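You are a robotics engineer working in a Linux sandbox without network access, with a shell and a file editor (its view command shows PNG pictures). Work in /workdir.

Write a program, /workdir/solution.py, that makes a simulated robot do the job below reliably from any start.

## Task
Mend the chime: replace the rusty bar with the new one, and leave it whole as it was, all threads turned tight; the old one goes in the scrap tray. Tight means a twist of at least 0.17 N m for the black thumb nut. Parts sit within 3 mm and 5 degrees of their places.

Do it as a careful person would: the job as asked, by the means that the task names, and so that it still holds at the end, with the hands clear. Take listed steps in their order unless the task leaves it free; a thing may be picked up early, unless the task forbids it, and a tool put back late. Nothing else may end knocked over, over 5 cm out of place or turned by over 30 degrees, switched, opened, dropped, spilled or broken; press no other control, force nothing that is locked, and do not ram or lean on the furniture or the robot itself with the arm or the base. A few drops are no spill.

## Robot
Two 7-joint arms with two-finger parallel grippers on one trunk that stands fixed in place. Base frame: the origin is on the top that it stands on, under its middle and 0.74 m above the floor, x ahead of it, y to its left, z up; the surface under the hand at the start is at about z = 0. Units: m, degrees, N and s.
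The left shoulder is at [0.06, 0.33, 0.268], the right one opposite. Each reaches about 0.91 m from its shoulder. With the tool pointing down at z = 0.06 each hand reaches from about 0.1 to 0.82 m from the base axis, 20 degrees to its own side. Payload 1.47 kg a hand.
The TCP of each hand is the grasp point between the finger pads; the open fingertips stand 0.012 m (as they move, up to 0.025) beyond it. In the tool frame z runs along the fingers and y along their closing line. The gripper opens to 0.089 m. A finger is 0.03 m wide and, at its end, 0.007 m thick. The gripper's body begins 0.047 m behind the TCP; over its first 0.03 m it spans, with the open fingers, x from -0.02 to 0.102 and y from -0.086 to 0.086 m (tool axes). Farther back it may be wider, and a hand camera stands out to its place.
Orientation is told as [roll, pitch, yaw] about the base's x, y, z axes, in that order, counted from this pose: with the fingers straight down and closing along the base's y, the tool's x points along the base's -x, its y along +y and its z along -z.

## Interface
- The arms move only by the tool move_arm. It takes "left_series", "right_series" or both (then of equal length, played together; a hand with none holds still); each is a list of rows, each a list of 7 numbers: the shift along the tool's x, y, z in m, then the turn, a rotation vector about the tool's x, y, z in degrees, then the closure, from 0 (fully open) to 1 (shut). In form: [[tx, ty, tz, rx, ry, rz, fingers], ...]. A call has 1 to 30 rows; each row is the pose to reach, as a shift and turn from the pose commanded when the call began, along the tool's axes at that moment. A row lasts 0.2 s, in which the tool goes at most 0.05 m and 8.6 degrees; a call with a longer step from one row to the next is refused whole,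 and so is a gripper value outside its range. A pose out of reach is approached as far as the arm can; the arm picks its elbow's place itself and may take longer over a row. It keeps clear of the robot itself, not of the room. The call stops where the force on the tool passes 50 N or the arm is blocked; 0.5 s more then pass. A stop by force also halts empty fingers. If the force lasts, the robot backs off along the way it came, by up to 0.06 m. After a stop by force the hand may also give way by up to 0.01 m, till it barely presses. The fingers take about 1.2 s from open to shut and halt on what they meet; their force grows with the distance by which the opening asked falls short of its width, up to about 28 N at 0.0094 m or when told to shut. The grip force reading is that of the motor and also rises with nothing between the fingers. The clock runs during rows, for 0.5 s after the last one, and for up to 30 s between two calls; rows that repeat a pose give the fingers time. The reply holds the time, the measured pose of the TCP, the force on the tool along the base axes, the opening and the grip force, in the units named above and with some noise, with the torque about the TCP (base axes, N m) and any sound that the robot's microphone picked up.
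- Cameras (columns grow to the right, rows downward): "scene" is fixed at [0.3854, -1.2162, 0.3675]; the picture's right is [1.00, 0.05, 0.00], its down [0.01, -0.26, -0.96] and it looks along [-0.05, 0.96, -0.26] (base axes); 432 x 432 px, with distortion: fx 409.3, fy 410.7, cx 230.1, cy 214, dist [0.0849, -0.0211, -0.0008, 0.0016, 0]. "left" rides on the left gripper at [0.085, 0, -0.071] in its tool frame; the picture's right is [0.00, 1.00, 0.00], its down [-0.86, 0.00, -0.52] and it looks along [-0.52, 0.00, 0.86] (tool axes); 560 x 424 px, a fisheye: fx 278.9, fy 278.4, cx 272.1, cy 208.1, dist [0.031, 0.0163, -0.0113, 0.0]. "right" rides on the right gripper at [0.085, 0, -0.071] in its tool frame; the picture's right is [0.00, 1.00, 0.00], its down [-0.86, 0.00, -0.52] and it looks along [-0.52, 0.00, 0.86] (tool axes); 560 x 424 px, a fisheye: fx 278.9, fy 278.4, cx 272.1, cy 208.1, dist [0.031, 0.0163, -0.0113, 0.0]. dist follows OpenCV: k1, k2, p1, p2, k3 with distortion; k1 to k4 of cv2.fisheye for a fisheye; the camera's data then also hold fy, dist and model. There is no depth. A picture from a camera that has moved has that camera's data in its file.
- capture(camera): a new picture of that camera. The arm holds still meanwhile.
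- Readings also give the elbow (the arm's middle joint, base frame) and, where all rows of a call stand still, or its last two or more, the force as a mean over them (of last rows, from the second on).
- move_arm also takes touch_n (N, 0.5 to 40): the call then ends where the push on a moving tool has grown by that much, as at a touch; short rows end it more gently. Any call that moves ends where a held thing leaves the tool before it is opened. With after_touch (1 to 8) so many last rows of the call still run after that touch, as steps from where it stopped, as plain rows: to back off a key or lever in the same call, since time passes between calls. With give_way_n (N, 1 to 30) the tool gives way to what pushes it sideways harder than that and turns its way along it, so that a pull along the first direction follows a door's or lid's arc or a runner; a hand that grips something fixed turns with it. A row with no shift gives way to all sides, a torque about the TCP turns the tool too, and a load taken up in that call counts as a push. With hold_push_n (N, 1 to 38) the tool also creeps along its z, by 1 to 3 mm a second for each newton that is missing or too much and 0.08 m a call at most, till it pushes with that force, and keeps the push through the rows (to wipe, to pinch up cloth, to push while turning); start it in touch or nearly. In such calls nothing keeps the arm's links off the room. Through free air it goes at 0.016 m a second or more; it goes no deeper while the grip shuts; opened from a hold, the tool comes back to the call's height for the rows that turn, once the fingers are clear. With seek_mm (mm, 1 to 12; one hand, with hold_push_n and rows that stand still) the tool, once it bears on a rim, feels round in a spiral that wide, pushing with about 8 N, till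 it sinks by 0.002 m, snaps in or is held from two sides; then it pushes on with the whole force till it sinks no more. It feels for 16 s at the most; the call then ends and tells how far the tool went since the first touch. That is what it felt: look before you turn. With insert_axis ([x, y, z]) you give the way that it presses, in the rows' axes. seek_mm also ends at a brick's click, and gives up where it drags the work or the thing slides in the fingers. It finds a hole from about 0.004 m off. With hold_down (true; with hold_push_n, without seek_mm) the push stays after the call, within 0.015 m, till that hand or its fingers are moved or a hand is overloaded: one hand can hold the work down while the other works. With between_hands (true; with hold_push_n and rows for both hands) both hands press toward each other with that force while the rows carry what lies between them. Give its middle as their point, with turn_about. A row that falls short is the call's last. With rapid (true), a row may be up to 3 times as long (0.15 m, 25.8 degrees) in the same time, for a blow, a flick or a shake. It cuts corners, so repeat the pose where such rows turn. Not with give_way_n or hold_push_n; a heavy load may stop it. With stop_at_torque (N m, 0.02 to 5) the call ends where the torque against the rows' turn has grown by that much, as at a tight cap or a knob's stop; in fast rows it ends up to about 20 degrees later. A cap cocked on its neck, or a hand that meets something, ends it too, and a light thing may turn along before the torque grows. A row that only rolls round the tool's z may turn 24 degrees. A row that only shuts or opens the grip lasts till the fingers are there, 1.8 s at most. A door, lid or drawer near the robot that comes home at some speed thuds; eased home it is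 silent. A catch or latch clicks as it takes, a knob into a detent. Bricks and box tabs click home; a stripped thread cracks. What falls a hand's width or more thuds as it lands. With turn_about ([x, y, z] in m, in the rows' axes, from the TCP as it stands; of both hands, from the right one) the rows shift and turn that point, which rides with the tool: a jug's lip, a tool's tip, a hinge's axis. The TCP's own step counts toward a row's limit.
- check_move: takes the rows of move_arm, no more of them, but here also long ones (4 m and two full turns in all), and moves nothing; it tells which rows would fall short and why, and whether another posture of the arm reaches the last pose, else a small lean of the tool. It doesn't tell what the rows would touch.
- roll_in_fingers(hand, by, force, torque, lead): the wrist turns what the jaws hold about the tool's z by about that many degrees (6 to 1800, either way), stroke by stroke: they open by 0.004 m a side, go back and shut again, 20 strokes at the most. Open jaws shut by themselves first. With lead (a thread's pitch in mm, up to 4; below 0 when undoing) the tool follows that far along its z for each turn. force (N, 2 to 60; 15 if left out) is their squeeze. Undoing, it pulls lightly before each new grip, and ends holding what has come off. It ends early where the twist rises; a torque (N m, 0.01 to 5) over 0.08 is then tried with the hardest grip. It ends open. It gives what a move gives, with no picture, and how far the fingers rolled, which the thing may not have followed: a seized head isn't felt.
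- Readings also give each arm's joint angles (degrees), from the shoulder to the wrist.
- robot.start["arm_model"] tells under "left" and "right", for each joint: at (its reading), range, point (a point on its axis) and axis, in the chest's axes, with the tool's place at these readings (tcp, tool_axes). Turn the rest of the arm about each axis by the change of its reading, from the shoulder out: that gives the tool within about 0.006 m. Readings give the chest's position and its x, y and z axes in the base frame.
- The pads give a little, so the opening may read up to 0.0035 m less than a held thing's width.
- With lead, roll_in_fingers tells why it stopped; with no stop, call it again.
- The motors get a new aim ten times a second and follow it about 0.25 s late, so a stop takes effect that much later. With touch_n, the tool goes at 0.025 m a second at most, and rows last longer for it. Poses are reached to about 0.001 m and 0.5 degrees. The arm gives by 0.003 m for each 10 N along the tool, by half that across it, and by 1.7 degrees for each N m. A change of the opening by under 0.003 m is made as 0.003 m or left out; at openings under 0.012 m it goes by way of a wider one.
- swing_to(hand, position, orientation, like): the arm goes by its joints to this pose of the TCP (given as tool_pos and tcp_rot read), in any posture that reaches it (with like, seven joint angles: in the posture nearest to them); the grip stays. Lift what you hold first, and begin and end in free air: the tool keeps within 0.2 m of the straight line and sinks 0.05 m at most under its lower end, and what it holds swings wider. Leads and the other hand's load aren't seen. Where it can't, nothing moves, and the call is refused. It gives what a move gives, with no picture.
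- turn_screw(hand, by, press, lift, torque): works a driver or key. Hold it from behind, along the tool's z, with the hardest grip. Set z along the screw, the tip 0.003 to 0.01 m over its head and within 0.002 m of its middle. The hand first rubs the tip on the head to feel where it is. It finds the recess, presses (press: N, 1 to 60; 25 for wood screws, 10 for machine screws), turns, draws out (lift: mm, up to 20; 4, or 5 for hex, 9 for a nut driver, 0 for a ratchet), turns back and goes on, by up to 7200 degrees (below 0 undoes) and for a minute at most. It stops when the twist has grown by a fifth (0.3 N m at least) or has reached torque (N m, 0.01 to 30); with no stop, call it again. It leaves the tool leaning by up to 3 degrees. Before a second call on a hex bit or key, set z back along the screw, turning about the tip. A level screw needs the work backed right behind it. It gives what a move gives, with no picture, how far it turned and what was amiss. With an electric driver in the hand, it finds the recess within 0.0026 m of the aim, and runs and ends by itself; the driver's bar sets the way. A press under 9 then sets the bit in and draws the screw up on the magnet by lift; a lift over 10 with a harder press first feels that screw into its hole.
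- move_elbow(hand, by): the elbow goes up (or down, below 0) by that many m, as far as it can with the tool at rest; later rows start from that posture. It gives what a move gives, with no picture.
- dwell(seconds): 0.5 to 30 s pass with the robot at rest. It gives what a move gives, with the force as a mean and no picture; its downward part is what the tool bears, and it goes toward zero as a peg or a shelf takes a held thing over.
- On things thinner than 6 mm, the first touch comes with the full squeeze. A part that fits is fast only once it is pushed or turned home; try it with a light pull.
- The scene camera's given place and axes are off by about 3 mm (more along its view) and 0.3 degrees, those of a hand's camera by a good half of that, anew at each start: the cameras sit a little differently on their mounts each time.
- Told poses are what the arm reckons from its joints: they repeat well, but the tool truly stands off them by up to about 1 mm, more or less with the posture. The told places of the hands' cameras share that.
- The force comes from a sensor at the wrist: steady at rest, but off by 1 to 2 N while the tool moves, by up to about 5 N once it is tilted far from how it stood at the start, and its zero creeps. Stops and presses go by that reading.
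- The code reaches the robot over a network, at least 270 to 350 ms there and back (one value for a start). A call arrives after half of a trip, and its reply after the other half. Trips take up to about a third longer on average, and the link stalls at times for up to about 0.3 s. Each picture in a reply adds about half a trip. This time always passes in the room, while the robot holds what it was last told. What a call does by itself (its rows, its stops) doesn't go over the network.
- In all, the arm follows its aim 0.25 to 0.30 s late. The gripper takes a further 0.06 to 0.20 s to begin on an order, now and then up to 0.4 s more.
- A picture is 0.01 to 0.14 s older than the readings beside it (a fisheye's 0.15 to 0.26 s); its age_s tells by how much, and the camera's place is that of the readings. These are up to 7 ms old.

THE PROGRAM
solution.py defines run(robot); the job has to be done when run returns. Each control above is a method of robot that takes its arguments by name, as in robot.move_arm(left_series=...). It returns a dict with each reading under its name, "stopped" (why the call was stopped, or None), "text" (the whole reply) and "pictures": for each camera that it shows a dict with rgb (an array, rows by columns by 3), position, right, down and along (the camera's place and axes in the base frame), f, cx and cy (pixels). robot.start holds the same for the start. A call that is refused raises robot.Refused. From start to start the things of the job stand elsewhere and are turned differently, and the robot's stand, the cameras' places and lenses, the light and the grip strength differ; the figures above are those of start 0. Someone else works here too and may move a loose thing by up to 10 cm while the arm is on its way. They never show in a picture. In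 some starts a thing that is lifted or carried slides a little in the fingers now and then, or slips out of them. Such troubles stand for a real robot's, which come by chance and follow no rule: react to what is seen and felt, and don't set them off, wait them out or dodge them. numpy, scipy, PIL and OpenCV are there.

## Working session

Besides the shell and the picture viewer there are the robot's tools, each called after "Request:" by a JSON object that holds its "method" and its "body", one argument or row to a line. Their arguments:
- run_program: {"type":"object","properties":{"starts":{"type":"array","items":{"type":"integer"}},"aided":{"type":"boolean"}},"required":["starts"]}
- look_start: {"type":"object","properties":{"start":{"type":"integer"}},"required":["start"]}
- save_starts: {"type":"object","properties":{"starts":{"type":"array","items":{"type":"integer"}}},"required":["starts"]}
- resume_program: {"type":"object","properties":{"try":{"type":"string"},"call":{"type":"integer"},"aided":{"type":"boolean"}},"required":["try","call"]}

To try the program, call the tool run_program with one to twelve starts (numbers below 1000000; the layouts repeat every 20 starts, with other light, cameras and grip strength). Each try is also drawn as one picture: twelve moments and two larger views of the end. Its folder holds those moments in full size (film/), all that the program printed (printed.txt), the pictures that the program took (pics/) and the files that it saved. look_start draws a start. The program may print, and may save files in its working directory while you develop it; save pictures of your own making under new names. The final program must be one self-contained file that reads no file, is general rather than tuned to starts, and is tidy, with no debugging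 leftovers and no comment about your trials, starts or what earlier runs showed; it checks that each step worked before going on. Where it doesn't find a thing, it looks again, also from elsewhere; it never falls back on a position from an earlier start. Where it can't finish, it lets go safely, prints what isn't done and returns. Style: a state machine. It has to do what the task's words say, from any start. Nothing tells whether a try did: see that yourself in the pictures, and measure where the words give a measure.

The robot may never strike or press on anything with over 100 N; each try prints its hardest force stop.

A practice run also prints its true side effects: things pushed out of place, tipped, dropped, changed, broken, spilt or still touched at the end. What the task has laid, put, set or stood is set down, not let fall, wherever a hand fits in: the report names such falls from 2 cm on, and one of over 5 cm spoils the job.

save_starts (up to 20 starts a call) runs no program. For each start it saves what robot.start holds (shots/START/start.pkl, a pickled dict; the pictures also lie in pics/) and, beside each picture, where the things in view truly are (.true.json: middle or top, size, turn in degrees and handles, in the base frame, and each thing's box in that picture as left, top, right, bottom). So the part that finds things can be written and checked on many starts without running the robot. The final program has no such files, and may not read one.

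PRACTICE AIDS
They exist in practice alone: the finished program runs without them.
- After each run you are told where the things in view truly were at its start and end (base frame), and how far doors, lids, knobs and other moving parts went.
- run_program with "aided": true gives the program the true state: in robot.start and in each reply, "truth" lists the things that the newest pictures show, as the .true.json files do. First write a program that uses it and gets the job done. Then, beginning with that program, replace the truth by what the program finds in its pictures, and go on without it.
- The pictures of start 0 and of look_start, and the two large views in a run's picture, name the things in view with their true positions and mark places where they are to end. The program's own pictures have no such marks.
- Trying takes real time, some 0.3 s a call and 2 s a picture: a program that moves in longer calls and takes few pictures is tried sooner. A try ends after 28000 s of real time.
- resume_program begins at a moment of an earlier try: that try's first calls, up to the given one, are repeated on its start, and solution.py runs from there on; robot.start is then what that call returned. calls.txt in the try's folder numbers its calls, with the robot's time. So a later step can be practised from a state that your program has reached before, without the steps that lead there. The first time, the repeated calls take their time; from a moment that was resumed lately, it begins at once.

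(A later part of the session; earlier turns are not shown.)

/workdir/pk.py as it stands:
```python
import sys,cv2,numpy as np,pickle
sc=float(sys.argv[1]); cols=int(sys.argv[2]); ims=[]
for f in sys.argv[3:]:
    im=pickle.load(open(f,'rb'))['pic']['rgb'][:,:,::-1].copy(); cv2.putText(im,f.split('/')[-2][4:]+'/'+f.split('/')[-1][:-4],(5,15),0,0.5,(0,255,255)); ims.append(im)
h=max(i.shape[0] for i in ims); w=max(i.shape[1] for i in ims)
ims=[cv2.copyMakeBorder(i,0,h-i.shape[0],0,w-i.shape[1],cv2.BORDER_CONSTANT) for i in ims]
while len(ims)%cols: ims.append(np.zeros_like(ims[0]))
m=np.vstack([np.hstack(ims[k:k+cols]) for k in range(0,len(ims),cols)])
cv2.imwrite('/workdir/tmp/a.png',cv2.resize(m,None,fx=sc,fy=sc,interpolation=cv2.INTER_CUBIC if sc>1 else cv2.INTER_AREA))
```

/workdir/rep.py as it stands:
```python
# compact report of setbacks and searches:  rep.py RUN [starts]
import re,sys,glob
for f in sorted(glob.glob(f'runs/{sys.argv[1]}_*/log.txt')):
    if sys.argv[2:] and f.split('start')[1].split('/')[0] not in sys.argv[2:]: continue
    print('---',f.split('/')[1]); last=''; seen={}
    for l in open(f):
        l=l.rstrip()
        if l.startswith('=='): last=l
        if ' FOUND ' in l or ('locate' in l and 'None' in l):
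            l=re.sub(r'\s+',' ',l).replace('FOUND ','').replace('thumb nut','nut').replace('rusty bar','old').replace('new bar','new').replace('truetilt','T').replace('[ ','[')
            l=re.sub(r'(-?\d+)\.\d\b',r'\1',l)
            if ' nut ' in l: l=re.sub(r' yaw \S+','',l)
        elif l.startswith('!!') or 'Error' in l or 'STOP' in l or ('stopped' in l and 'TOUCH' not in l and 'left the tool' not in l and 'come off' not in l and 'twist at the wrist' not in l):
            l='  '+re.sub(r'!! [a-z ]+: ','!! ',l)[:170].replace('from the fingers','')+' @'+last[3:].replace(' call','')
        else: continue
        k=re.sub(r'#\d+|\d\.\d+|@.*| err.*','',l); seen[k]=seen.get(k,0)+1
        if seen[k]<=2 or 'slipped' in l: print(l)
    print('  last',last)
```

```bash
cd /workdir && python3 rep.py 031 2>&1 | cut -c1-150
```

```text
--- 031_start0
  !! the thumb nut slipped  @lay_nut_aside 106
 #35 0 nut [201 -19 12] tilt 90 axis 5 err [-0 -0 -0] T 90
 #44 0.89 nut [124 33 30] tilt 90 axis -0 err [-0 -0 0] T 90
 #53 0.97 nut [128 33 17] tilt 1 err [-0 -0 -0] T 0
  !! the thumb nut slipped  @lay_nut_aside 252
 #71 0.47 nut [-4 -23 33] tilt 33 axis 5 err [-0 -2 -1] T 108
  !! something keeps the fingers from the thumb nut @recover_nut 258
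 #78 0 nut [7 -14 47] tilt 115 axis -125 err [2 -2 1] T 108
  !! something keeps the fingers from the thumb nut @recover_nut 285
 #85 0.47 nut [2 -22 28] tilt 18 axis -157 err [-2 -2 -5] T 107
 #92 0.54 nut [4 -23 32] tilt 29 axis 169 err [-1 -2 -2] T 107
 #99 0.52 nut [-4 -23 34] tilt 36 axis 0 err [-1 -2 -1] T 108
 #106 0.62 nut [-0 -13 44] tilt 110 axis -90 err [-0 -0 -0] T 108
 #113 0.55 nut [-4 -22 33] tilt 30 axis 0 err [-2 -2 -1] T 108
 #120 0.52 nut [-5 -23 35] tilt 40 axis 4 err [-1 -2 -0] T 108
 #127 0.52 nut [3 -22 30] tilt 18 axis -164 err [-1 -3 -4] T 108
 #134 0.53 nut [4 -23 32] tilt 20 axis -177 err [-0 -3 -1] T 108
 #141 0.57 nut [2 -13 48] tilt 124 axis -98 err [1 -1 1] T 108
 #148 0.58 nut [-0 -12 44] tilt 111 axis -89 err [-0 -0 0] T 108
 #155 0.58 nut [0 -12 44] tilt 108 axis -91 err [0 -0 -0] T 108
 #162 0.55 nut [-0 -12 43] tilt 106 axis -89 err [-0 -0 -0] T 108
 #169 0.55 nut [0 -13 42] tilt 109 axis -92 err [-0 -0 -1] T 108
  !! Not done: undoing the thumb nuts, scrapping the rusty bar, seating the new bar, tightening the thumb nuts, putting the cover on, clearing the han
  last == recover_nut call 654
--- 031_start11
  !! the thumb nut slipped  @lay_nut_aside 107
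 #34 0.89 nut [245 3 12] tilt 89 axis 83 err [1 -0 0] T 90
 #43 0 nut [146 35 30] tilt 90 axis 180 err [0 -1 -0] T 90
 #52 0.96 nut [147 30 18] tilt 0 err [1 -1 0] T 0
  !! the thumb nut slipped  @lay_nut_aside 252
  !! the left arm fell short: out of reach @recover_nut 261
 #74 0.89 nut [195 -21 2] tilt 22 axis 59 err [1 -0 -0] T 33
  !! something keeps the fingers from the thumb nut @recover_nut 269
 #81 0.92 nut [195 -22 4] tilt 45 axis 42 err [0 -0 -0] T 47
  !! something keeps the fingers from the thumb nut @recover_nut 301
 #88 0.92 nut [195 -22 4] tilt 42 axis 41 err [0 -0 -0] T 47
 #95 0.91 nut [195 -22 4] tilt 42 axis 39 err [0 -0 -0] T 47
 #102 0.88 nut [195 -22 5] tilt 45 axis 43 err [0 -0 0] T 47
 #109 0.88 nut [195 -22 4] tilt 45 axis 41 err [0 -0 -0] T 47
 #116 0.91 nut [195 -22 4] tilt 44 axis 41 err [0 -0 -0] T 47
 #123 0 nut [195 -22 4] tilt 45 axis 40 err [0 -0 -0] T 47
 #130 0.91 nut [195 -22 4] tilt 44 axis 41 err [0 -0 -0] T 47
 #137 0.91 nut [195 -22 4] tilt 44 axis 40 err [0 -0 -0] T 47
 #144 0.89 nut [195 -22 4] tilt 44 axis 40 err [0 -0 -0] T 47
 #151 0 nut [195 -22 4] tilt 45 axis 41 err [0 -0 -0] T 47
 #158 0.91 nut [195 -22 4] tilt 44 axis 39 err [0 -0 -0] T 47
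 #165 0.88 nut [195 -22 4] tilt 43 axis 37 err [0 -0 -0] T 47
  !! Not done: undoing the thumb nuts, scrapping the rusty bar, seating the new bar, tightening the thumb nuts, putting the cover on, clearing the han
  last == recover_nut call 631
--- 031_start12
  !! the thumb nut slipped  @lay_nut_aside 107
 #34 0.89 nut [209 -53 15] tilt 179 axis 141
  !! something keeps the fingers from the thumb nut @recover_nut 113
 #41 0 nut [209 -53 15] tilt 178 axis 160
  !! something keeps the fingers from the thumb nut @recover_nut 145
 #48 0.93 nut [209 -53 15] tilt 179 axis 157
 #57 0.97 nut [136 32 34] tilt 179 axis -174 err [0 1 0] T 180
 #66 0.93 nut [108 32 18] tilt 7 axis 1 err [0 1 -0] T 7
  !! the rusty bar slipped  @scrap_old_bar 323
 #98 0.83 old [90 -36 39] yaw 160 tilt 6 axis -19 err [0 0 -0] yaw 0 T 7
  !! the new bar slipped  @seat_new_bar 413
 #120 0.87 new [171 -32 13] yaw -176 tilt 10 axis 4 err [0 0 -0] yaw 0 T 11
  !! the new bar slipped  @seat_new_bar 435
 #131 0.91 new [135 -36 23] yaw 179 tilt 18 axis -0 err [0 0 -1] yaw -0 T 19
  !! the thumb nut slipped  @start_nut 541
 #155 0.93 nut [121 18 17] tilt 2 err [0 -0 0] T 0
  !! the thumb nut slipped  @start_nut 584
  !! the left arm fell short: out of reach @recover_nut 605
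 #170 0.99 nut [129 -45 33] tilt 177 axis -131 err [0 0 0] T 180
 #179 0.96 nut [134 32 33] tilt 179 axis -82 err [0 -0 0] T 180
 #188 0.93 nut [109 27 18] tilt 10 axis -2 err [-0 1 -0] T 7
  !! the thumb nut has not caught its thread @start_nut 708
  !! the thumb nut is not where it was left @start_nut 807
 #214 locate nut None
 #220 0 nut [470 -130 -6] tilt 112 axis 94 err [166 -427 -71] T 0
    * 842 r 1858.8 [ 471.5 -122.1   83.4] F [0.5, -0.1, 0.9] Mz -0.04 w 0.0385 J [-53, 16, 17, 122, -7, 41, -77]  stops so far: 1, the hardest at 55 N
  !! the right arm fell short: stopped in row 5 (right hand): the force on the tool passed its limit at 55 N (the readings are from after the stop); t
 #223 locate nut None
 #229 0.42 nut [473 -130 -4] tilt 110 axis 94 err [168 -428 -68] T 0
    * 877 r 1916.8 [ 483.0 -119.4   83.8] F [-0.6, -0.1, 5.1] Mz -0.03 w 0.0356 J [-31, 17, -3, 121, 1, 40, -83]  stops so far: 2, the hardest at 73 N
  !! the right arm fell short: stopped in row 5 (right hand): the force on the tool passed its limit at 73 N (the readings are from after the stop); t
 #235 0.43 nut [498 -126 -1] tilt 113 axis 93 err [188 -445 -66] T 0
    * 899 r 1952.5 [ 507.2 -116.7   84.1] F [2.2, -1.1, 4.7] Mz -0.02 w 0.0328 J [-33, 20, -2, 115, 1, 42, -82]  stops so far: 3, the hardest at 73 N 
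  !! the right arm fell short: stopped in row 5 (right hand): the force on the tool passed its limit at 73 N (the readings are from after the stop); t
 #241 0.43 nut [533 -123 -2] tilt 112 axis 93 err [214 -468 -67] T 0
    * 922 r 1989.2 [ 541.1 -112.6   84.1] F [-1.3, 0.9, 6.2] Mz -0.04 w 0.0323 J [-35, 26, 0, 106, 0, 45, -81]  stops so far: 4, the hardest at 73 N s
  !! the right arm fell short: stopped in row 5 (right hand): the force on the tool passed its limit at 60 N (the readings are from after the stop); t
 #250 0.44 nut [473 -123 0] tilt 119 axis 92 err [173 -424 -65] T 0
    * 951 r 2043.5 [ 472.5 -115.0   83.6] F [-1.4, -0.6, 3.8] Mz 0.01 w 0.0376 J [-10, 18, -25, 121, 11, 42, -88]  stops so far: 5, the hardest at 73 
  !! the right arm fell short: stopped in row 5 (right hand): the force on the tool passed its limit at 72 N (the readings are from after the stop); t
 #259 0.43 nut [460 -124 0] tilt 119 axis 92 err [164 -415 -65] T 0
    * 981 r 2096.4 [ 460.6 -115.2   83.7] F [-0.7, -0.5, 2.5] Mz -0.06 w 0.0381 J [13, 21, -49, 123, 23, 44, -96]  stops so far: 6, the hardest at 73 
  !! the right arm fell short: stopped in row 5 (right hand): the force on the tool passed its limit at 52 N (the readings are from after the stop); t
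  !! the right arm fell short: out of reach @recover_nut 983
  !! the right arm fell short: out of reach @recover_nut 1004
  !! Not done: tightening the thumb nuts, putting the cover on, clearing the hands. @recover_nut 1004
  last == recover_nut call 1004
--- 031_start13
  !! the thumb nut slipped  @lay_nut_aside 108
  !! the left arm fell short: out of reach @recover_nut 114
 #37 0.42 nut [185 6 10] tilt 88 axis -179 err [0 -0 -2] T 90
  !! something keeps the fingers from the thumb nut @recover_nut 122
 #44 0.81 nut [169 6 12] tilt 89 axis -0 err [0 0 -0] T 90
  !! something keeps the fingers from the thumb nut @recover_nut 153
 #51 0.82 nut [169 6 12] tilt 89 axis 1 err [0 0 -0] T 90
 #58 0.83 nut [169 6 12] tilt 89 axis 1 err [0 -0 -0] T 90
 #65 0.82 nut [169 6 12] tilt 88 axis 1 err [0 0 -0] T 90
 #72 0.84 nut [169 6 12] tilt 89 axis -1 err [0 0 -0] T 90
 #79 0.82 nut [169 6 12] tilt 88 axis -0 err [0 0 -0] T 90
 #86 0.85 nut [169 6 11] tilt 88 axis 1 err [0 0 -0] T 90
 #93 0.83 nut [169 6 12] tilt 89 axis -0 err [0 0 -0] T 90
 #100 0.85 nut [169 6 12] tilt 89 axis 0 err [0 0 -0] T 90
 #107 0.81 nut [169 6 12] tilt 88 axis 0 err [0 0 -0] T 90
 #114 0.84 nut [169 6 12] tilt 88 axis 1 err [0 0 -0] T 90
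 #121 0.85 nut [169 6 12] tilt 88 axis 0 err [0 0 -0] T 90
 #135 0.85 nut [169 5 12] tilt 89 axis 0 err [0 0 -0] T 90
 #142 0.86 nut [169 6 11] tilt 89 axis 0 err [0 0 -0] T 90
  !! Not done: undoing the thumb nuts, scrapping the rusty bar, seating the new bar, tightening the thumb nuts, putting the cover on, clearing the han
  last == recover_nut call 568
--- 031_start14
  !! the thumb nut slipped  @lay_nut_aside 107
 #34 0.91 nut [118 -42 34] tilt 179 axis -174 err [0 0 0] T 180
 #43 0.97 nut [135 31 34] tilt 179 axis 149 err [0 -0 -0] T 180
 #52 0.84 nut [109 36 19] tilt 1 err [0 -0 0] T 0
  !! the thumb nut slipped  @lay_nut_aside 251
 #73 0.97 nut [126 25 34] tilt 179 axis 164 err [0 0 -0] T 180
 #82 0.87 nut [113 31 18] tilt 1 err [0 -0 0] T 0
  !! the rusty bar slipped  @scrap_old_bar 354
 #105 0.98 old [0 -46 49] yaw -179 tilt 0 err [-0 -0 -0] yaw 0 T 0
  !! the rusty bar slipped  @scrap_old_bar 386
 #116 0.84 old [146 -25 18] yaw 148 tilt 8 axis -32 err [-0 -1 -0] yaw -1 T 171
  !! something keeps the fingers from the rusty bar @scrap_old_bar 422
 #124 0.84 old [146 -25 18] yaw 148 tilt 8 axis -32 err [-0 -0 -0] yaw -0 T 171
  !! something keeps the fingers from the rusty bar @scrap_old_bar 451
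 #132 0 old [146 -25 18] yaw 148 tilt 8 axis -32 err [-0 -0 -0] yaw -1 T 171
  !! the new bar slipped  @seat_new_bar 523
 #152 0.87 new [244 -13 16] yaw -176 tilt 0 err [0 -0 -0] yaw 0 T 0
  !! the new bar slipped  @seat_new_bar 542
 #162 0.87 new [229 -31 0] yaw 176 tilt 0 err [0 -0 0] yaw 0 T 0
  !! something keeps the fingers from the new bar @seat_new_bar 578
 #169 0.92 new [229 -32 -0] yaw 176 tilt 0 err [-0 -1 -0] yaw -0 T 0
  !! something keeps the fingers from the new bar @seat_new_bar 605
 #176 0.91 new [229 -32 -0] yaw 176 tilt 0 err [-0 -0 -0] yaw -0 T 0
 #183 0 new [229 -32 -0] yaw 176 tilt 0 err [-0 -0 -0] yaw -0 T 0
  !! the thumb nut is no longer where it was @start_nut 722
  !! the left arm fell short: out of reach @start_nut 736
  !! the left arm fell short: out of reach @start_nut 739
  !! Not done: tightening the thumb nuts, putting the cover on, clearing the hands. @start_nut 795
  last == start_nut call 795
--- 031_start15
  !! the thumb nut slipped  @lay_nut_aside 108
  !! the left arm fell short: out of reach @recover_nut 114
 #37 1 nut [133 -17 33] tilt 179 axis 179 err [0 -0 0] T 180
 #46 0.98 nut [133 32 33] tilt 178 axis 161 err [0 -0 0] T 180
 #55 0.92 nut [120 27 30] tilt 89 axis -11 err [-0 -0 0] T 90
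 #64 0.96 nut [129 33 17] tilt 1 err [-0 -0 0] T 0
  !! the thumb nut slipped  @lay_nut_aside 293
 #82 0.98 nut [27 -46 67] tilt 89 axis 54 err [0 0 0] T 90
 #91 0.92 nut [124 34 30] tilt 88 axis 1 err [0 0 -0] T 90
    * 371 r 986.9 [116.7  32.4  46.7] F [-0.8, -0.5, -0.2] Mz 0.11 w 0.0245 J [9, -4, 35, 165, -74, 49, 156] {'touch_n': 3} stops so far: 1, the harde
 #100 0.95 nut [127 34 18] tilt 1 err [-0 -0 0] T 0
  !! the right arm fell short: out of reach @scrap_old_bar 393
  !! the right arm fell short: out of reach @scrap_old_bar 413
  !! Not done: scrapping the rusty bar, seating the new bar, tightening the thumb nuts, putting the cover on, clearing the hands. @scrap_old_bar 749
  last == scrap_old_bar call 749
--- 031_start19
  !! the thumb nut slipped  @lay_nut_aside 104
  !! the right arm fell short: out of reach @recover_nut 113
 #38 0.91 nut [162 -34 15] tilt 179 axis 166 err [1 -0 0] T 180
 #47 0.96 nut [135 -33 33] tilt 179 axis -175 err [0 -0 0] T 180
 #56 0.88 nut [120 -30 30] tilt 89 axis -2 err [-0 -0 -0] T 90
 #65 0.95 nut [130 -32 18] tilt 1 err [-0 -0 0] T 0
  !! the thumb nut slipped  @lay_nut_aside 254
 #76 0.93 nut [127 -0 17] tilt 1 err [0 -0 0] T 0
  !! the thumb nut slipped  @lay_nut_aside 330
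 #94 0.95 nut [89 -13 42] tilt 179 axis -173 err [0 -0 0] T 180
 #103 0.96 nut [135 -32 34] tilt 179 axis 133 err [1 0 0] T 180
 #112 0.94 nut [110 -31 18] tilt 1 err [0 -0 0] T 0
  !! the rusty bar slipped  @scrap_old_bar 466
 #133 locate old None
 #136 locate old None
  !! the rusty bar is not to be seen @scrap_old_bar 502
  !! the rusty bar is not to be seen @scrap_old_bar 544
  !! Not done: scrapping the rusty bar, seating the new bar, tightening the thumb nuts, putting the cover on, clearing the hands. @scrap_old_bar 1126
  last == scrap_old_bar call 1126
--- 031_start9
  !! the thumb nut slipped  @lay_nut_aside 134
 #41 0.99 nut [-44 -45 59] tilt 1 err [1 0 1] T 0
  !! the thumb nut slipped  @lay_nut_aside 156
 #52 0.97 nut [-27 -52 54] tilt 1 err [-0 0 -0] T 0
  !! the thumb nut slipped  @lay_nut_aside 193
 #64 0.95 nut [117 70 34] tilt 178 axis 160 err [0 0 0] T 180
 #73 0.99 nut [135 32 34] tilt 179 axis 144 err [0 1 0] T 180
 #82 0.91 nut [122 34 30] tilt 89 axis 0 err [0 -0 0] T 90
 #91 0.96 nut [131 32 18] tilt 1 err [0 -0 0] T 0
  !! the rusty bar slipped  @scrap_old_bar 344
 #106 0.83 old [45 -26 38] yaw -177 tilt 46 axis 90 err [0 -0 0] yaw -0 T 47
  !! something keeps the fingers from the rusty bar @scrap_old_bar 373
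 #114 0.79 old [44 -54 38] yaw -178 tilt 45 axis 88 err [-0 -0 0] yaw 0 T 47
  !! something keeps the fingers from the rusty bar @scrap_old_bar 405
 #122 0.78 old [44 -81 38] yaw -179 tilt 46 axis 88 err [0 0 0] yaw 0 T 47
 #130 0.79 old [44 -81 39] yaw -179 tilt 46 axis 88 err [0 0 0] yaw 0 T 47
 #138 0 old [44 -81 38] yaw -179 tilt 46 axis 88 err [0 0 0] yaw 0 T 47
 #146 0.75 old [45 -81 39] yaw -179 tilt 46 axis 87 err [0 0 0] yaw -0 T 47
 #154 0.79 old [44 -82 38] yaw -179 tilt 47 axis 88 err [-0 0 0] yaw 0 T 47
 #162 0.78 old [46 -87 38] yaw -179 tilt 47 axis 88 err [0 -0 0] yaw -0 T 47
    * 613 r 1356.5 [ 47.0 -53.2  87.8] F [-0.6, -0.7, -0.3] Mz -0.02 w 0.0367 J [64, -84, -59, 178, -58, 86, 107]  stops so far: 1, the hardest at 50 
  !! the right arm fell short: stopped in row 4 (right hand): the force on the tool passed its limit at 50 N (the readings are from after the stop); t
    * 634 r 1391.0 [45.7 15.8 93.8] F [0.5, -0.5, 2.9] Mz -0.08 w 0.0364 J [83, -49, -58, 162, -40, 78, 106]  stops so far: 2, the hardest at 60 N sto
  !! the right arm fell short: stopped in row 5 (right hand): the force on the tool passed its limit at 60 N (the readings are from after the stop); t
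    * 655 r 1424.4 [46.2 15.6 92.5] F [-2.7, -3.6, 3.4] Mz -0.04 w 0.0392 J [65, -28, -38, 161, -22, 68, 89]  stops so far: 3, the hardest at 60 N sto
  !! the right arm fell short: stopped in row 5 (right hand): the force on the tool passed its limit at 50 N (the readings are from after the stop); t
    * 676 r 1459.1 [46.4 15.6 93.1] F [-2.6, -4.1, 0.9] Mz -0.04 w 0.0392 J [72, -33, -47, 161, -28, 70, 94]  stops so far: 4, the hardest at 60 N sto
  !! the right arm fell short: stopped in row 5 (right hand): the force on the tool passed its limit at 50 N (the readings are from after the stop); t
 #193 0.83 old [49 -27 38] yaw -177 tilt 46 axis 90 err [-0 -0 -0] yaw -0 T 47
 #201 0.83 old [49 -27 39] yaw -177 tilt 47 axis 90 err [0 -0 0] yaw -0 T 47
 #209 0.85 old [49 -27 39] yaw -177 tilt 47 axis 90 err [-0 -0 0] yaw -0 T 47
 #217 0.83 old [49 -27 38] yaw -177 tilt 47 axis 90 err [-0 -0 0] yaw -0 T 47
 #225 0.83 old [49 -27 38] yaw -177 tilt 47 axis 90 err [-0 -0 0] yaw -0 T 47
  !! Not done: scrapping the rusty bar, seating the new bar, tightening the thumb nuts, putting the cover on, clearing the hands. @scrap_old_bar 825
  last == scrap_old_bar call 825
```

```bash
cd /workdir; awk '/== start_nut call 708/,/== recover_nut/' runs/031_start12/log.txt | sed -E 's/ J \[[^]]*\]//; s/thumb nut //; s/ +/ /g' | cut -c1-170 | head -150
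```

```text
== start_nut call 708
 . 709 r 1511.9 [150.0 -1.1 175.1] F [0.0, -0.2, -0.3] Mz -0.01 w 0.0884 
 . 710 r 1514.0 [149.1 -0.5 359.8] F [-0.1, -0.5, -0.4] Mz -0.02 w 0.0884 
 . 711 r 1517.3 [ 448.9 -213.3 362.2] F [-0.1, -0.4, -0.5] Mz -0.01 w 0.0884 
 . 712 r 1522.0 [ 451.3 -213.6 360.0] F [0.0, -0.8, -0.6] Mz -0.01 w 0.0884 
 . 713 l 1524.9 [ 0.1 -1.4 327.8] F [0.4, 0.3, 0.1] Mz -0.02 w 0.0889 
 . 714 l 1526.9 [ 0.1 -0.2 173.3] F [0.4, 0.3, 0.8] Mz -0.02 w 0.0889 
 . 715 l 1528.8 [110.0 28.6 173.9] F [0.5, 0.3, 0.6] Mz -0.02 w 0.0889 
 #189 sight True [1.0] [110.8 28.2 18.2] yaw 39.5 tilt 10.0 axis 0 err [ 0.4 0.6 -0.5] yaw 29.8 truetilt 7
 . 717 l 1531.0 [121.6 28.7 173.7] F [0.6, 0.3, 0.6] Mz -0.02 w 0.0385 
 . 718 l 1532.7 [121.5 29.4 82.5] F [0.5, 0.3, 0.7] Mz -0.01 w 0.0385 
 #190 sight True [0.95] [110.6 27.8 18.2] yaw 39.9 tilt 9.9 axis 0 err [ 0.0 0.3 -0.5] yaw 30.1 truetilt 7
 . 720 l 1534.6 [121.1 27.9 73.1] F [0.5, 0.3, 0.7] Mz -0.01 w 0.0385 
 * 721 l 1536.9 [121.8 28.7 42.7] F [0.6, 0.3, 0.8] Mz -0.01 w 0.0385 {'touch_n': 4}
 #191 sight True [0.87] [110.2 28.0 18.2] yaw 39.5 tilt 9.9 axis 0 err [-0.1 0.8 -0.5] yaw 29.8 truetilt 7
 . 723 l 1538.9 [121.7 28.0 43.5] F [-0.2, -0.5, 2.5] Mz -0.02 w 0.0244 
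 #192 held [0.42, 0.57, 0.12] [-11.3 -0.0 28.5] [110.3 28.5 15.3] yaw 0.0 tilt 0.2 err [-0.8 1.1 -3.3] yaw -9.7 truetilt 7
 * 725 l 1542.0 [121.5 28.3 55.1] F [0.6, 0.5, 0.5] Mz -0.02 w 0.0244 {'touch_n': 7}
 . 726 l 1543.9 [121.5 27.7 101.9] F [0.5, 0.4, 0.4] Mz -0.02 w 0.0244 
 #193 held [0.57, 0.57, 0.2] [-11.3 -0.0 28.3] [110.2 28.5 73.6] yaw 0.0 tilt 0.2 err [-0.8 1.1 -3.0] yaw -9.7 truetilt 7
 . 728 l 1546.4 [136.9 -45.5 100.9] F [0.5, 0.4, 0.7] Mz -0.02 w 0.0244 
 . 729 l 1547.7 [137.2 -45.6 102.3] F [0.5, 0.5, 0.5] Mz -0.02 w 0.0244 
 #194 held [0.35, 0.53, 0.15] [-11.3 -0.0 28.3] [125.4 -44.9 74.3] yaw 0.0 tilt 0.5 err [-0.7 1.3 -2.2] yaw -9.7 truetilt 7
 . 731 l 1552.7 [-50.2 -36.6 100.2] F [0.6, 0.2, 0.4] Mz -0.02 w 0.0244 
 #195 held [0.26, 0.46, 0.1] [-11.3 -0.0 28.3] [-44.7 -45.6 71.7] yaw 120.0 tilt 0.3 err [ 0.1 -2.4 -3.8] yaw -9.8 truetilt 7
 #195 sight True [0.93] chime [ 227.3 -196.8 0.0] yaw -45.1 tilt 0.1 err [ 0.4 -0.7 0.5] yaw -0.1 truetilt 0
 . 733 l 1554.6 [-51.1 -36.5 100.5] F [0.6, 0.3, 0.5] Mz -0.02 w 0.0244 
 . 734 l 1555.9 [-50.2 -37.1 100.4] F [0.6, 0.4, 0.3] Mz -0.02 w 0.0244 
 . 735 l 1557.2 [-50.2 -37.1 100.4] F [0.7, 0.5, 0.3] Mz -0.02 w 0.0244 
 . 736 l 1558.5 [-51.9 -36.7 100.3] F [0.7, 0.4, 0.5] Mz -0.02 w 0.0244 
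 * 737 l 1560.0 [-51.5 -36.4 93.7] F [0.6, 0.4, 0.4] Mz -0.02 w 0.0244 {'touch_n': 4}
 #196 held [0.51, 0.51, 0.1] [-11.3 -0.0 28.3] [-46.1 -45.9 65.3] yaw 119.7 tilt 0.2 err [-0.6 -2.5 -3.6] yaw -10.3 truetilt 7
 #196 sight True [0.89] chime [ 227.1 -196.9 0.0] yaw -45.0 tilt 0.1 err [ 0.1 -0.9 0.5] yaw -0.0 truetilt 0
 . 739 l 1561.9 [-50.6 -36.9 94.9] F [0.6, 0.5, 0.4] Mz -0.02 w 0.0244 
 . 740 l 1563.2 [-51.4 -37.4 93.4] F [0.6, 0.4, 0.5] Mz -0.02 w 0.0244 
 . 741 l 1564.5 [-50.6 -36.4 94.5] F [0.6, 0.4, 0.5] Mz -0.02 w 0.0244 
 . 742 l 1565.8 [-51.4 -35.9 94.5] F [0.6, 0.5, 0.4] Mz -0.02 w 0.0244 
 #197 held [0.51, 0.57, 0.07] [-11.3 0.1 28.4] [-45.9 -45.0 66.1] yaw 120.3 tilt 0.2 err [-0.0 -2.2 -2.9] yaw -9.7 truetilt 7
 #197 sight True [0.91] chime [ 227.2 -196.7 0.1] yaw -45.0 tilt 0.1 err [ 0.3 -0.6 0.6] yaw -0.0 truetilt 0
 . 744 l 1567.7 [-51.2 -37.5 94.4] F [0.6, 0.5, 0.5] Mz -0.02 w 0.0244 
 . 745 l 1569.0 [-50.6 -37.0 94.0] F [0.6, 0.5, 0.5] Mz -0.02 w 0.0244 
 . 746 l 1570.3 [-51.0 -36.1 93.8] F [0.7, 0.4, 0.5] Mz -0.02 w 0.0244 
 . 747 l 1571.6 [-51.5 -36.6 95.2] F [0.5, 0.4, 0.4] Mz -0.02 w 0.0244 
 #198 held [0.51, 0.51, 0.07] [-11.3 0.1 28.4] [-45.7 -46.1 66.8] yaw 120.0 tilt 0.1 err [ 0.4 -2.8 -3.0] yaw -10.0 truetilt 7
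 #198 sight True [0.88] chime [ 227.4 -197.0 0.1] yaw -45.1 tilt 0.1 err [ 0.4 -1.0 0.6] yaw -0.1 truetilt 0
 . 749 l 1573.5 [-51.1 -37.6 94.9] F [0.5, 0.4, 0.4] Mz -0.02 w 0.0244 
 . 750 l 1574.8 [-50.9 -35.5 94.9] F [0.6, 0.4, 0.4] Mz -0.02 w 0.0244 
 . 751 l 1576.1 [-51.1 -37.5 94.9] F [0.6, 0.4, 0.5] Mz -0.02 w 0.0244 
 . 752 l 1577.4 [-50.9 -36.4 95.0] F [0.6, 0.3, 0.5] Mz -0.02 w 0.0244 
 #199 held [0.49, 0.49, 0.07] [-11.3 0.1 28.4] [-45.7 -45.9 66.8] yaw 120.1 tilt 0.6 err [-0.2 -3.0 -3.1] yaw -10.0 truetilt 7
 #199 sight True [0.91] chime [ 227.0 -196.9 0.1] yaw -45.1 tilt 0.1 err [ 0.1 -0.9 0.6] yaw -0.1 truetilt 0
 . 754 l 1579.4 [-51.5 -36.8 95.1] F [0.7, 0.3, 0.5] Mz -0.02 w 0.0244 
 . 755 l 1580.7 [-50.5 -36.2 95.0] F [0.7, 0.3, 0.4] Mz -0.02 w 0.0244 
 . 756 l 1582.0 [-51.3 -37.0 96.2] F [0.7, 0.5, 0.5] Mz -0.02 w 0.0244 
 . 757 l 1583.3 [-51.2 -36.8 95.0] F [0.6, 0.4, 0.5] Mz -0.02 w 0.0244 
 #200 held [0.49, 0.49, 0.1] [-11.3 0.1 28.4] [-45.7 -45.9 66.5] yaw 120.1 tilt 0.1 err [-0.7 -2.9 -3.4] yaw -10.0 truetilt 7
 #200 sight True [0.9] chime [ 227.2 -196.6 -0.0] yaw -45.1 tilt 0.1 err [ 0.2 -0.6 0.5] yaw -0.1 truetilt 0
 * 759 l 1586.5 [-51.0 -37.0 83.8] F [0.6, 0.5, 0.4] Mz -0.02 w 0.0244 {'touch_n': 2.5}
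 #201 held [0.54, 0.1, 0.1] [-11.3 0.1 28.4] [-45.7 -46.5 55.5] yaw 120.1 tilt 0.1 err [ 0.1 -0.1 -3.5] yaw -20.0 truetilt 7
 #201 sight True [0.83] chime [ 227.0 -188.3 0.1] yaw -47.2 tilt 0.1 err [ 0.1 -0.3 0.6] yaw -0.2 truetilt 0
 lowered [-10.6 -2.9 -5.6] 2.3 0.2
 * 761 l 1591.1 [-25.1 -53.1 80.0] F [-0.4, 2.5, 6.3] Mz 0.02 w 0.0244 {'hold_push_n': 4}
 * 762 l 1594.0 [-25.0 -52.8 84.5] F [0.6, 0.5, 0.5] Mz -0.03 w 0.0244 {'touch_n': 4}
!! tightening the thumb nuts: the has not caught its thread
== start_nut call 762
 . 763 l 1595.5 [-25.1 -52.7 102.4] F [0.6, 0.5, 0.4] Mz -0.02 w 0.0244 
 #202 held [0.69, 0.1, 0.12] [-11.3 -0.1 25.0] [-36.6 -52.9 77.5] yaw 2.5 tilt 0.4 err [ 0.3 -0.4 0.6] yaw -19.7 truetilt 6
 . 765 l 1600.4 [-51.0 -35.5 97.3] F [0.7, 0.3, 0.4] Mz -0.02 w 0.024 
 #203 held [0.63, 0.62, 0.05] [-11.3 0.1 25.0] [-45.2 -44.8 72.5] yaw 120.2 tilt 0.1 err [ 0.5 -0.5 -0.4] yaw -17.0 truetilt 5
 #203 sight True [0.92] chime [ 227.9 -189.2 0.2] yaw -47.1 tilt 0.1 err [ 0.9 -1.2 0.7] yaw -0.1 truetilt 0
 . 767 l 1602.3 [-51.5 -36.4 97.1] F [0.8, 0.4, 0.5] Mz -0.02 w 0.024 
 . 768 l 1603.6 [-50.7 -37.0 97.0] F [0.9, 0.4, 0.5] Mz -0.02 w 0.024 
 . 769 l 1605.0 [-50.7 -37.0 97.0] F [0.8, 0.3, 0.5] Mz -0.02 w 0.024 
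 . 770 l 1606.3 [-50.7 -37.0 97.0] F [0.8, 0.3, 0.5] Mz -0.02 w 0.024 
 * 771 l 1607.8 [-51.4 -36.4 90.9] F [0.6, 0.3, 0.7] Mz -0.02 w 0.024 {'touch_n': 4}
 #204 held [0.65, 0.63, 0.08] [-11.3 0.1 25.0] [-45.9 -45.6 65.9] yaw 120.0 tilt 0.0 err [ 0.3 -0.5 -0.8] yaw -17.1 truetilt 5
 #204 sight True [0.86] chime [ 227.7 -189.2 0.1] yaw -47.1 tilt 0.1 err [ 0.7 -1.2 0.6] yaw -0.1 truetilt 0
 . 773 l 1609.7 [-51.1 -36.4 91.2] F [0.7, 0.3, 0.6] Mz -0.02 w 0.024 
 . 774 l 1611.0 [-51.3 -37.9 91.1] F [0.7, 0.5, 0.7] Mz -0.02 w 0.024 
 . 775 l 1612.3 [-51.2 -36.2 91.1] F [0.8, 0.5, 0.6] Mz -0.02 w 0.024 
 . 776 l 1613.6 [-50.3 -37.1 90.9] F [0.7, 0.4, 0.6] Mz -0.02 w 0.024 
 #205 held [0.73, 0.7, 0.11] [-11.3 0.1 24.9] [-45.1 -46.3 65.9] yaw 120.0 tilt 0.1 err [ 0.2 -0.5 0.1] yaw -17.1 truetilt 5
 #205 sight True [0.87] chime [ 227.6 -189.0 -0.1] yaw -47.1 tilt 0.1 err [ 0.6 -1.0 0.4] yaw -0.1 truetilt 0
 . 778 l 1615.5 [-50.8 -36.2 91.4] F [0.7, 0.3, 0.5] Mz -0.02 w 0.024 
 . 779 l 1616.8 [-51.1 -36.5 90.2] F [0.7, 0.4, 0.6] Mz -0.02 w 0.024 
 #206 held [0.63, 0.68, 0.11] [-11.3 0.1 25.1] [-45.7 -45.5 65.0] yaw 120.0 tilt 0.0 err [ 0.3 -0.4 0.0] yaw -17.0 truetilt 5
 #206 sight True [0.86] chime [ 227.6 -189.0 0.2] yaw -47.1 tilt 0.1 err [ 0.6 -1.0 0.7] yaw -0.1 truetilt 0
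 . 781 l 1618.7 [-50.4 -37.0 90.9] F [0.7, 0.4, 0.6] Mz -0.02 w 0.024 
 . 782 l 1620.0 [-51.0 -37.6 90.7] F [0.8, 0.4, 0.6] Mz -0.02 w 0.024 
 . 783 l 1621.3 [-51.2 -36.2 91.8] F [0.6, 0.4, 0.7] Mz -0.02 w 0.024 
 . 784 l 1622.6 [-50.5 -37.1 90.5] F [0.7, 0.4, 0.5] Mz -0.02 w 0.024 
 #207 held [0.68, 0.68, 0.11] [-11.3 0.1 25.0] [-45.1 -46.1 65.8] yaw 120.0 tilt 0.0 err [ 0.2 -0.3 0.1] yaw -17.1 truetilt 5
 #207 sight True [0.87] chime [ 227.6 -189.1 0.2] yaw -47.1 tilt 0.1 err [ 0.7 -1.0 0.7] yaw -0.1 truetilt 0
 * 786 l 1625.4 [-51.2 -36.3 84.0] F [0.7, 1.0, 0.6] Mz 0.0 w 0.024 {'touch_n': 2.5} stopped in row 6 (left hand): TOUCH
 * 787 l 1626.7 [-51.2 -36.4 84.0] F [0.9, -0.1, 0.1] Mz -0.01 w 0.024 {'touch_n': 2.5} stopped in row 2 (left hand): TOUCH
 #208 held [0.92, 0.06, 0.21] [-11.3 -0.0 24.7] [-46.0 -45.4 58.9] yaw 120.1 tilt 0.4 err [ 0.2 -0.2 0.2] yaw -17.0 truetilt 0
 #208 sight True [0.84] chime [ 227.8 -188.4 0.0] yaw -47.3 tilt 0.0 err [ 0.8 -0.4 0.5] yaw -0.3 truetilt 0
 lowered [-0.1 0.0 -1.8] 0.3 0.4
 * 789 l 1631.2 [-33.7 -46.6 83.7] F [1.9, 2.0, 3.5] Mz -0.02 w 0.024 {'hold_push_n': 4}
 * 790 l 1633.4 [-33.6 -46.6 83.7] F [1.4, 0.8, 0.4] Mz -0.04 w 0.024 {'touch_n': 4} stopped in row 6 (left hand): TOUCH
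 * 791 l 1635.1 [-33.7 -46.5 83.7] F [1.0, 0.9, 0.2] Mz -0.03 w 0.024 {'touch_n': 4} stopped in row 4 (left hand): TOUCH
 . 792 l 1636.6 [-33.7 -46.9 83.7] F [0.7, 0.6, 0.6] Mz -0.02 w 0.0381 
== run_nut_down call 792
 . 793 l 1638.1 [-34.3 -46.7 175.3] F [0.8, 0.4, 0.5] Mz -0.02 w 0.0381 
 . 794 l 1640.6 [-45.5 -46.9 174.9] F [0.8, 0.6, 0.7] Mz -0.02 w 0.0381 
 . 795 l 1642.1 [-45.6 -47.5 115.1] F [0.9, 0.4, 0.7] Mz -0.02 w 0.0381 
 #209 sight True [0.95] chime [ 227.5 -188.7 0.2] yaw -47.3 tilt 0.1 err [ 0.5 -0.7 0.7] yaw -0.3 truetilt 0
 #209 on stud [0.9] ('[-45.2 -46.1 58.8] yaw -0.0 tilt 0.0', 'err [ 0.0 -0.7 0.1] yaw -17.3 truetilt 0')
 . 797 l 1644.0 [-44.9 -47.7 85.3] F [0.7, 0.5, 0.7] Mz -0.02 w 0.0381 
 . 798 l 1645.3 [-45.0 -46.0 85.5] F [0.8, 0.4, 0.7] Mz -0.02 w 0.0381 
 * 799 l 1711.8 [-45.4 -46.1 84.7] F [0.7, 0.4, 0.5] Mz -0.02 w 0.0361 {'by': 1800, 'lead': 1.0, 'torque': 0.25} fingers rolled: 1180.0 strokes: 7
 * 800 l 1781.8 [-45.2 -45.8 82.8] F [0.4, 0.7, 0.6] Mz -0.02 w 0.0361 {'by': 1800, 'lead': 1.0, 'torque': 0.25} fingers rolled: 848.0 strokes: 7 stopped: the twist at th
 . 801 l 1783.3 [-45.5 -46.2 175.1] F [0.7, 0.8, 0.3] Mz -0.02 w 0.0361 
 . 802 l 1784.6 [ -0.0 -1.5 174.7] F [0.1, 0.4, 0.5] Mz -0.02 w 0.0363 
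 . 803 l 1789.7 [ 0.2 -0.7 174.4] F [0.6, 0.5, 0.7] Mz -0.02 w 0.0361 
 . 804 l 1791.6 [ 0.7 -0.5 174.9] F [0.5, 0.4, 0.5] Mz -0.01 w 0.0361 
 . 805 l 1792.9 [-45.4 -46.2 174.3] F [0.6, 0.6, 0.7] Mz -0.02 w 0.0361 
 . 806 l 1794.4 [-45.8 -46.7 115.0] F [0.5, 0.4, 0.8] Mz -0.01 w 0.0361 
 #210 sight True [0.95] chime [ 226.6 -188.0 -0.1] yaw -47.0 tilt 0.1 err [ 0.7 -1.0 0.4] yaw 0.0 truetilt 0
 #210 on stud [0.88] ('[-45.2 -46.0 54.3] yaw -0.0 tilt 0.0', 'err [ 0.2 -0.3 0.2] yaw 58.0 truetilt 0')
== start_nut call 807
 . 808 l 1796.3 [-44.9 -46.6 174.7] F [0.8, 0.4, 0.2] Mz -0.01 w 0.0361 
 . 809 l 1799.0 [133.3 -35.1 175.2] F [0.5, 0.6, 0.8] Mz -0.02 w 0.0889 
 #211 sight False [0.0, 0.14, 0.34, 0.39] [133.0 -33.6 18.3] yaw 3.6 tilt 0.1 err [ 1.8 -119.2 -35.7] yaw 3.6 truetilt 0
!! tightening the thumb nuts: the is not where it was left
== start_nut call 810
== recover_nut call 810
```

```bash
cd /workdir && f() { awk -v a=$2 -v b=$3 '($1=="."||$1=="*"){n=$2} n>=a&&n<=b' runs/$1/log.txt | sed -E 's/thumb nut //; s/ +/ /g; s/ Mz [^ ]+//; s/\.[0-9]([] ,])/\1/g' | cut -c1-${4:-150}; }; f 031_start15 356 412 230; echo; f 031_start15 114 115;  f 031_start15 108 114 200
```

```text
 . 356 l 953 [ 0 -0 174] F [0, 0, -0] w 0.0887 J [55, 19, 19, 102, -7, 60, 32] 
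 . 357 l 955 [ 0 -1 329] F [0, 0, -1] w 0.0887 J [55, 16, 21, 80, -5, 84, 31] 
 . 358 l 958 [-188 254 331] F [0, 0, -0] w 0.0887 J [40, -34, 3, 130, 1, 84, -2] 
 . 359 r 961 [ 450 -212 360] F [-0, -0, -0] w 0.0887 J [-74, 0, 29, 95, 0, 84, 0] 
 . 360 r 965 [153 34 359] F [-0, -0, -0] w 0.038 J [-55, -49, 38, 123, 28, 98, 20] 
 . 361 r 967 [152 34 84] F [-0, -0, -0] w 0.038 J [-57, -44, 71, 157, 53, 55, 14] 
 #92 sight True [0.92] [124 33 30] yaw -85 tilt 88 axis 0 err [-0 -0 -0] yaw 4 truetilt 90
 . 363 r 970 [149 33 74] F [-0, -0, 0] w 0.038 J [-87, -21, 86, 144, 41, 66, 12] 
 * 364 r 972 [136 34 47] F [-0, -0, 0] w 0.038 J [-93, -20, 95, 146, 44, 61, 10] {'touch_n': 4}
 #93 sight True [0.93] [124 33 30] yaw -86 tilt 88 axis -0 err [-0 -0 -0] yaw 3 truetilt 90
 . 366 r 974 [136 34 47] F [-0, -0, 0] w 0.0245 J [-93, -20, 95, 146, 44, 61, 10] 
 #94 held [0.81, 0.18, 0] [-3 0 21] [124 33 30] yaw -86 tilt 88 axis -0 err [-0 -0 0] yaw 3 truetilt 90
 . 368 r 977 [136 33 104] F [-0, -0, -0] w 0.0245 J [-74, -25, 72, 145, 41, 72, 13] 
 . 369 r 979 [134 32 103] F [-0, -0, -0] w 0.0245 J [-50, -50, 65, 157, 52, 62, 16] 
 . 370 r 983 [117 32 103] F [-0, -0, -0] w 0.0245 J [16, -22, 31, 168, -56, 48, 136] 
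 * 371 r 986 [116 32 46] F [-0, -0, -0] w 0.0245 J [9, -4, 35, 165, -74, 49, 156] {'touch_n': 3} stops so far: 1, the hardest at 54 N stopped in row 13 (right hand): the force on the tool passed its limit at 54 N (the readings are
 * 372 r 988 [117 33 47] F [-0, -0, -0] w 0.0245 J [9, -3, 35, 165, -74, 49, 157] {'touch_n': 3} stops so far: 1, the hardest at 54 N stopped in row 2 (right hand): TOUCH
 * 373 r 989 [117 33 46] F [-0, -0, -0] w 0.0385 J [9, -3, 35, 165, -74, 49, 157] stops so far: 1, the hardest at 54 N
 * 374 r 991 [116 32 116] F [-0, -0, -0] w 0.0385 J [18, -26, 30, 169, -52, 48, 131] stops so far: 1, the hardest at 54 N
== recover_nut call 374
 * 375 r 993 [117 32 175] F [-0, -0, 0] w 0.0385 J [24, -39, 24, 168, -42, 55, 116] stops so far: 1, the hardest at 54 N
 * 376 r 995 [117 33 218] F [-0, -0, -0] w 0.0385 J [33, -39, -16, 151, -11, 67, 70] stops so far: 1, the hardest at 54 N
 * 377 r 996 [174 -0 219] F [-0, -0, -0] w 0.0885 J [28, -39, -23, 149, -15, 67, 61] stops so far: 1, the hardest at 54 N
 * 379 r 999 [161 0 218] F [-0, -0, -0] w 0.0885 J [39, -43, -29, 150, -21, 70, 24] stops so far: 1, the hardest at 54 N
 * 381 r 1002 [133 0 219] F [-0, -0, -0] w 0.0885 J [50, -52, -34, 152, -27, 75, -9] stops so far: 1, the hardest at 54 N
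 #97 locate 180 1.00 thumb nut [126 35 17] yaw 35 tilt 1 err [-0 0 -0] yaw -4 truetilt 0
 * 383 r 1006 [126 -0 219] F [-0, -0, 0] w 0.0885 J [50, -52, -33, 153, -26, 75, -8] stops so far: 1, the hardest at 54 N
 * 384 r 1008 [126 0 115] F [-0, -0, 0] w 0.0885 J [50, -43, -44, 164, -35, 54, -7] stops so far: 1, the hardest at 54 N
 * 386 r 1010 [126 0 175] F [-0, -0, -0] w 0.0885 J [50, -50, -37, 158, -30, 68, -8] stops so far: 1, the hardest at 54 N
 * 387 r 1012 [155 0 175] F [-0, -0, -0] w 0.0885 J [39, -42, -32, 156, -23, 63, 26] stops so far: 1, the hardest at 54 N
 * 388 r 1013 [154 0 115] F [-0, -0, 0] w 0.0885 J [40, -34, -38, 162, -27, 49, 26] stops so far: 1, the hardest at 54 N
 * 390 r 1015 [155 0 175] F [-0, -0, 0] w 0.0885 J [39, -42, -32, 156, -23, 62, 25] stops so far: 1, the hardest at 54 N
 * 391 r 1017 [166 0 175] F [-0, -0, -0] w 0.0885 J [29, -37, -25, 155, -17, 60, 62] stops so far: 1, the hardest at 54 N
 * 392 r 1019 [166 -0 115] F [-0, -0, 0] w 0.0885 J [30, -29, -29, 161, -19, 46, 62] stops so far: 1, the hardest at 54 N
 #100 FOUND 0.95 [127 34 18] yaw 26 tilt 1 err [-0 -0 0] yaw -13 truetilt 0
== lay_nut_aside call 393
== scrap_old_bar call 393
 * 394 r 1021 [166 0 175] F [-0, -0, 0] w 0.0885 J [30, -37, -26, 155, -17, 60, 63] stops so far: 1, the hardest at 54 N
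 * 395 r 1024 [474 -29 174] F [-0, -0, 0] w 0.0885 J [20, 22, -51, 106, 19, 60, 6] stops so far: 1, the hardest at 54 N
 #101 sight True [0.94] scrap tray [475 -27 0] yaw -0 tilt 0 err [0 0 0] yaw -0 truetilt 0
 * 397 r 1028 [229 -30 175] F [-0, -0, -0] w 0.0885 J [32, -35, -38, 151, -24, 60, -23] stops so far: 1, the hardest at 54 N
 * 398 r 1029 [229 -30 190] F [-0, -1, -0] w 0.0885 J [31, -36, -37, 149, -24, 63, -23] stops so far: 1, the hardest at 54 N
 * 399 r 1031 [ 29 -0 190] F [-0, -0, -0] w 0.0885 J [41, -54, -9, 164, -8, 70, 3] stops so far: 1, the hardest at 54 N
 * 401 r 1034 [ 29 0 190] F [-0, -0, 0] w 0.0885 J [31, -53, 0, 163, 0, 69, 36] stops so far: 1, the hardest at 54 N
 * 403 r 1037 [ 29 0 190] F [-0, -0, -0] w 0.0885 J [22, -53, 8, 163, 6, 69, 69] stops so far: 1, the hardest at 54 N
 #104 sight True [0.97] chime [ 226 -190 0] yaw -45 tilt 0 err [-0 0 0] yaw 0 truetilt 0
 #104 calibrated right 0.93 [ 0 0 -5 -1 -0 -0] bias [ 0 -0 -0] err [0 1 0] yaw 0 truetilt 0
 * 405 r 1039 [ 4 -49 190] F [-0, -0, -0] w 0.0885 J [25, -71, 9, 169, 9, 81, 73] stops so far: 1, the hardest at 54 N
 * 406 r 1040 [ 4 -50 175] F [-0, -0, 0] w 0.0885 J [25, -71, 10, 171, 10, 79, 73] stops so far: 1, the hardest at 54 N
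 #105 sight True [0.95] rusty bar [ 1 -46 50] yaw -0 tilt 0 err [1 0 0] yaw 0 truetilt 0
 * 408 r 1043 [ 0 -45 175] F [-0, -0, 0] w 0.0367 J [26, -69, 11, 171, 10, 78, 73] stops so far: 1, the hardest at 54 N
 * 409 r 1044 [ 0 -45 109] F [-0, -0, -0] w 0.0367 J [24, -66, 20, 180, 20, 66, 70] stops so far: 1, the hardest at 54 N
 #106 sight True [0.96] rusty bar [ 1 -46 50] yaw 0 tilt 0 err [ 0 -0 0] yaw 0 truetilt 0
 * 411 r 1046 [ 0 -45 108] F [-0, -0, 0] w 0.0367 J [22, -67, 22, 180, 22, 66, 68] right hand out of reach, approached as far as the arm can: row 1 (row 1: the arm would meet the robot's body; short by 0.008 m and 0 degrees) stops
!! scrapping the rusty bar: the right arm fell short: out of reach
 * 412 r 1048 [ 0 -45 174] F [-0, -0, -0] w 0.0367 J [18, -71, 17, 171, 17, 79, 67] stops so far: 1, the hardest at 54 N

 . 114 l 380 [125 -46 174] F [0, 0, -0] w 0.0887 J [76, 50, -11, 51, 9, 79, 173] 
== lay_nut_aside call 114
== recover_nut call 114
 . 115 l 381 [ 93 -31 258] F [0, 0, -0] w 0.0887 J [77, 39, -12, 56, 8, 85, 173] 
 * 108 l 369 [ 46 -45 92] F [-0, 0, -0] w 0.0248 J [81, 36, -9, 89, 7, 55, 175] {'by': -1800, 'lead': -1.0} fingers rolled: -540 strokes: 4 stopped: it has come off its thread and is still held
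== lay_nut_aside call 108
 . 109 l 371 [ 46 -46 99] F [0, 0, -0] w 0.0248 J [83, 36, -11, 88, 8, 56, 175] 
 #28 held [1, 1, 0.17] [ 0 -0 28] [ 46 -45 71] yaw 151 tilt 0 err [-0 0 -0] yaw 60 truetilt 1
 * 112 l 375 [125 -46 101] F [0, 0, -0] w 0 J [77, 52, -11, 59, 9, 68, 172] INJECTED: the held thing left the tool
!! undoing the thumb nuts: the slipped from the fingers
 . 113 l 377 [125 -46 174] F [0, -0, 0] w 0 J [76, 50, -11, 51, 9, 78, 173] 
 . 114 l 380 [125 -46 174] F [0, 0, -0] w 0.0887 J [76, 50, -11, 51, 9, 79, 173] 
== lay_nut_aside call 114
== recover_nut call 114
```

```bash
cd /workdir && grep -E ' r .*touch_n.: 3\}' runs/031_start{0,9,11,12,14,15}/log.txt | grep -v TOUCH | sed -E 's/ +/ /g; s/ F .* J/ J/; s/runs.031_//' | cut -c1-120 | head -30; python3 pk.py 0.7 3 runs/031_start19/{131,132,133}_*.pkl runs/031_start12/{215,216,217}_*.pkl
```

```text
start0/log.txt: * 151 r 442.9 [135.1 33.8 54.2] J [-57, -44, 78, 159, 60, 51, 13] {'touch_n': 3}
start11/log.txt: * 150 r 456.3 [134.7 34.0 54.5] J [-43, -23, 62, 162, 38, 35, 29] {'touch_n': 3}
start11/log.txt: * 186 r 513.9 [144.0 32.5 53.8] J [4, 0, -4, 148, 22, 51, 27] {'touch_n': 3}
start12/log.txt: * 205 r 533.4 [135.3 31.3 58.2] J [-54, -40, 75, 160, 56, 49, 16] {'touch_n': 3}
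start12/log.txt: * 241 r 591.3 [112.3 30.9 50.8] J [9, -5, 37, 166, -71, 49, 155] {'touch_n': 3}
start12/log.txt: * 685 r 1475.0 [113.3 31.7 51.0] J [12, -5, 34, 165, -72, 50, 155] {'touch_n': 3}
start14/log.txt: * 298 r 906.2 [114.0 34.4 51.8] J [-23, -13, 84, 163, -53, 46, 150] {'touch_n': 3}
start15/log.txt: * 193 r 513.8 [112.3 33.2 51.2] J [12, -4, 34, 165, -71, 50, 155] {'touch_n': 3}
start15/log.txt: * 371 r 986.9 [116.7 32.4 46.7] J [9, -4, 35, 165, -74, 49, 156] {'touch_n': 3} stops so far: 1, the ha
```

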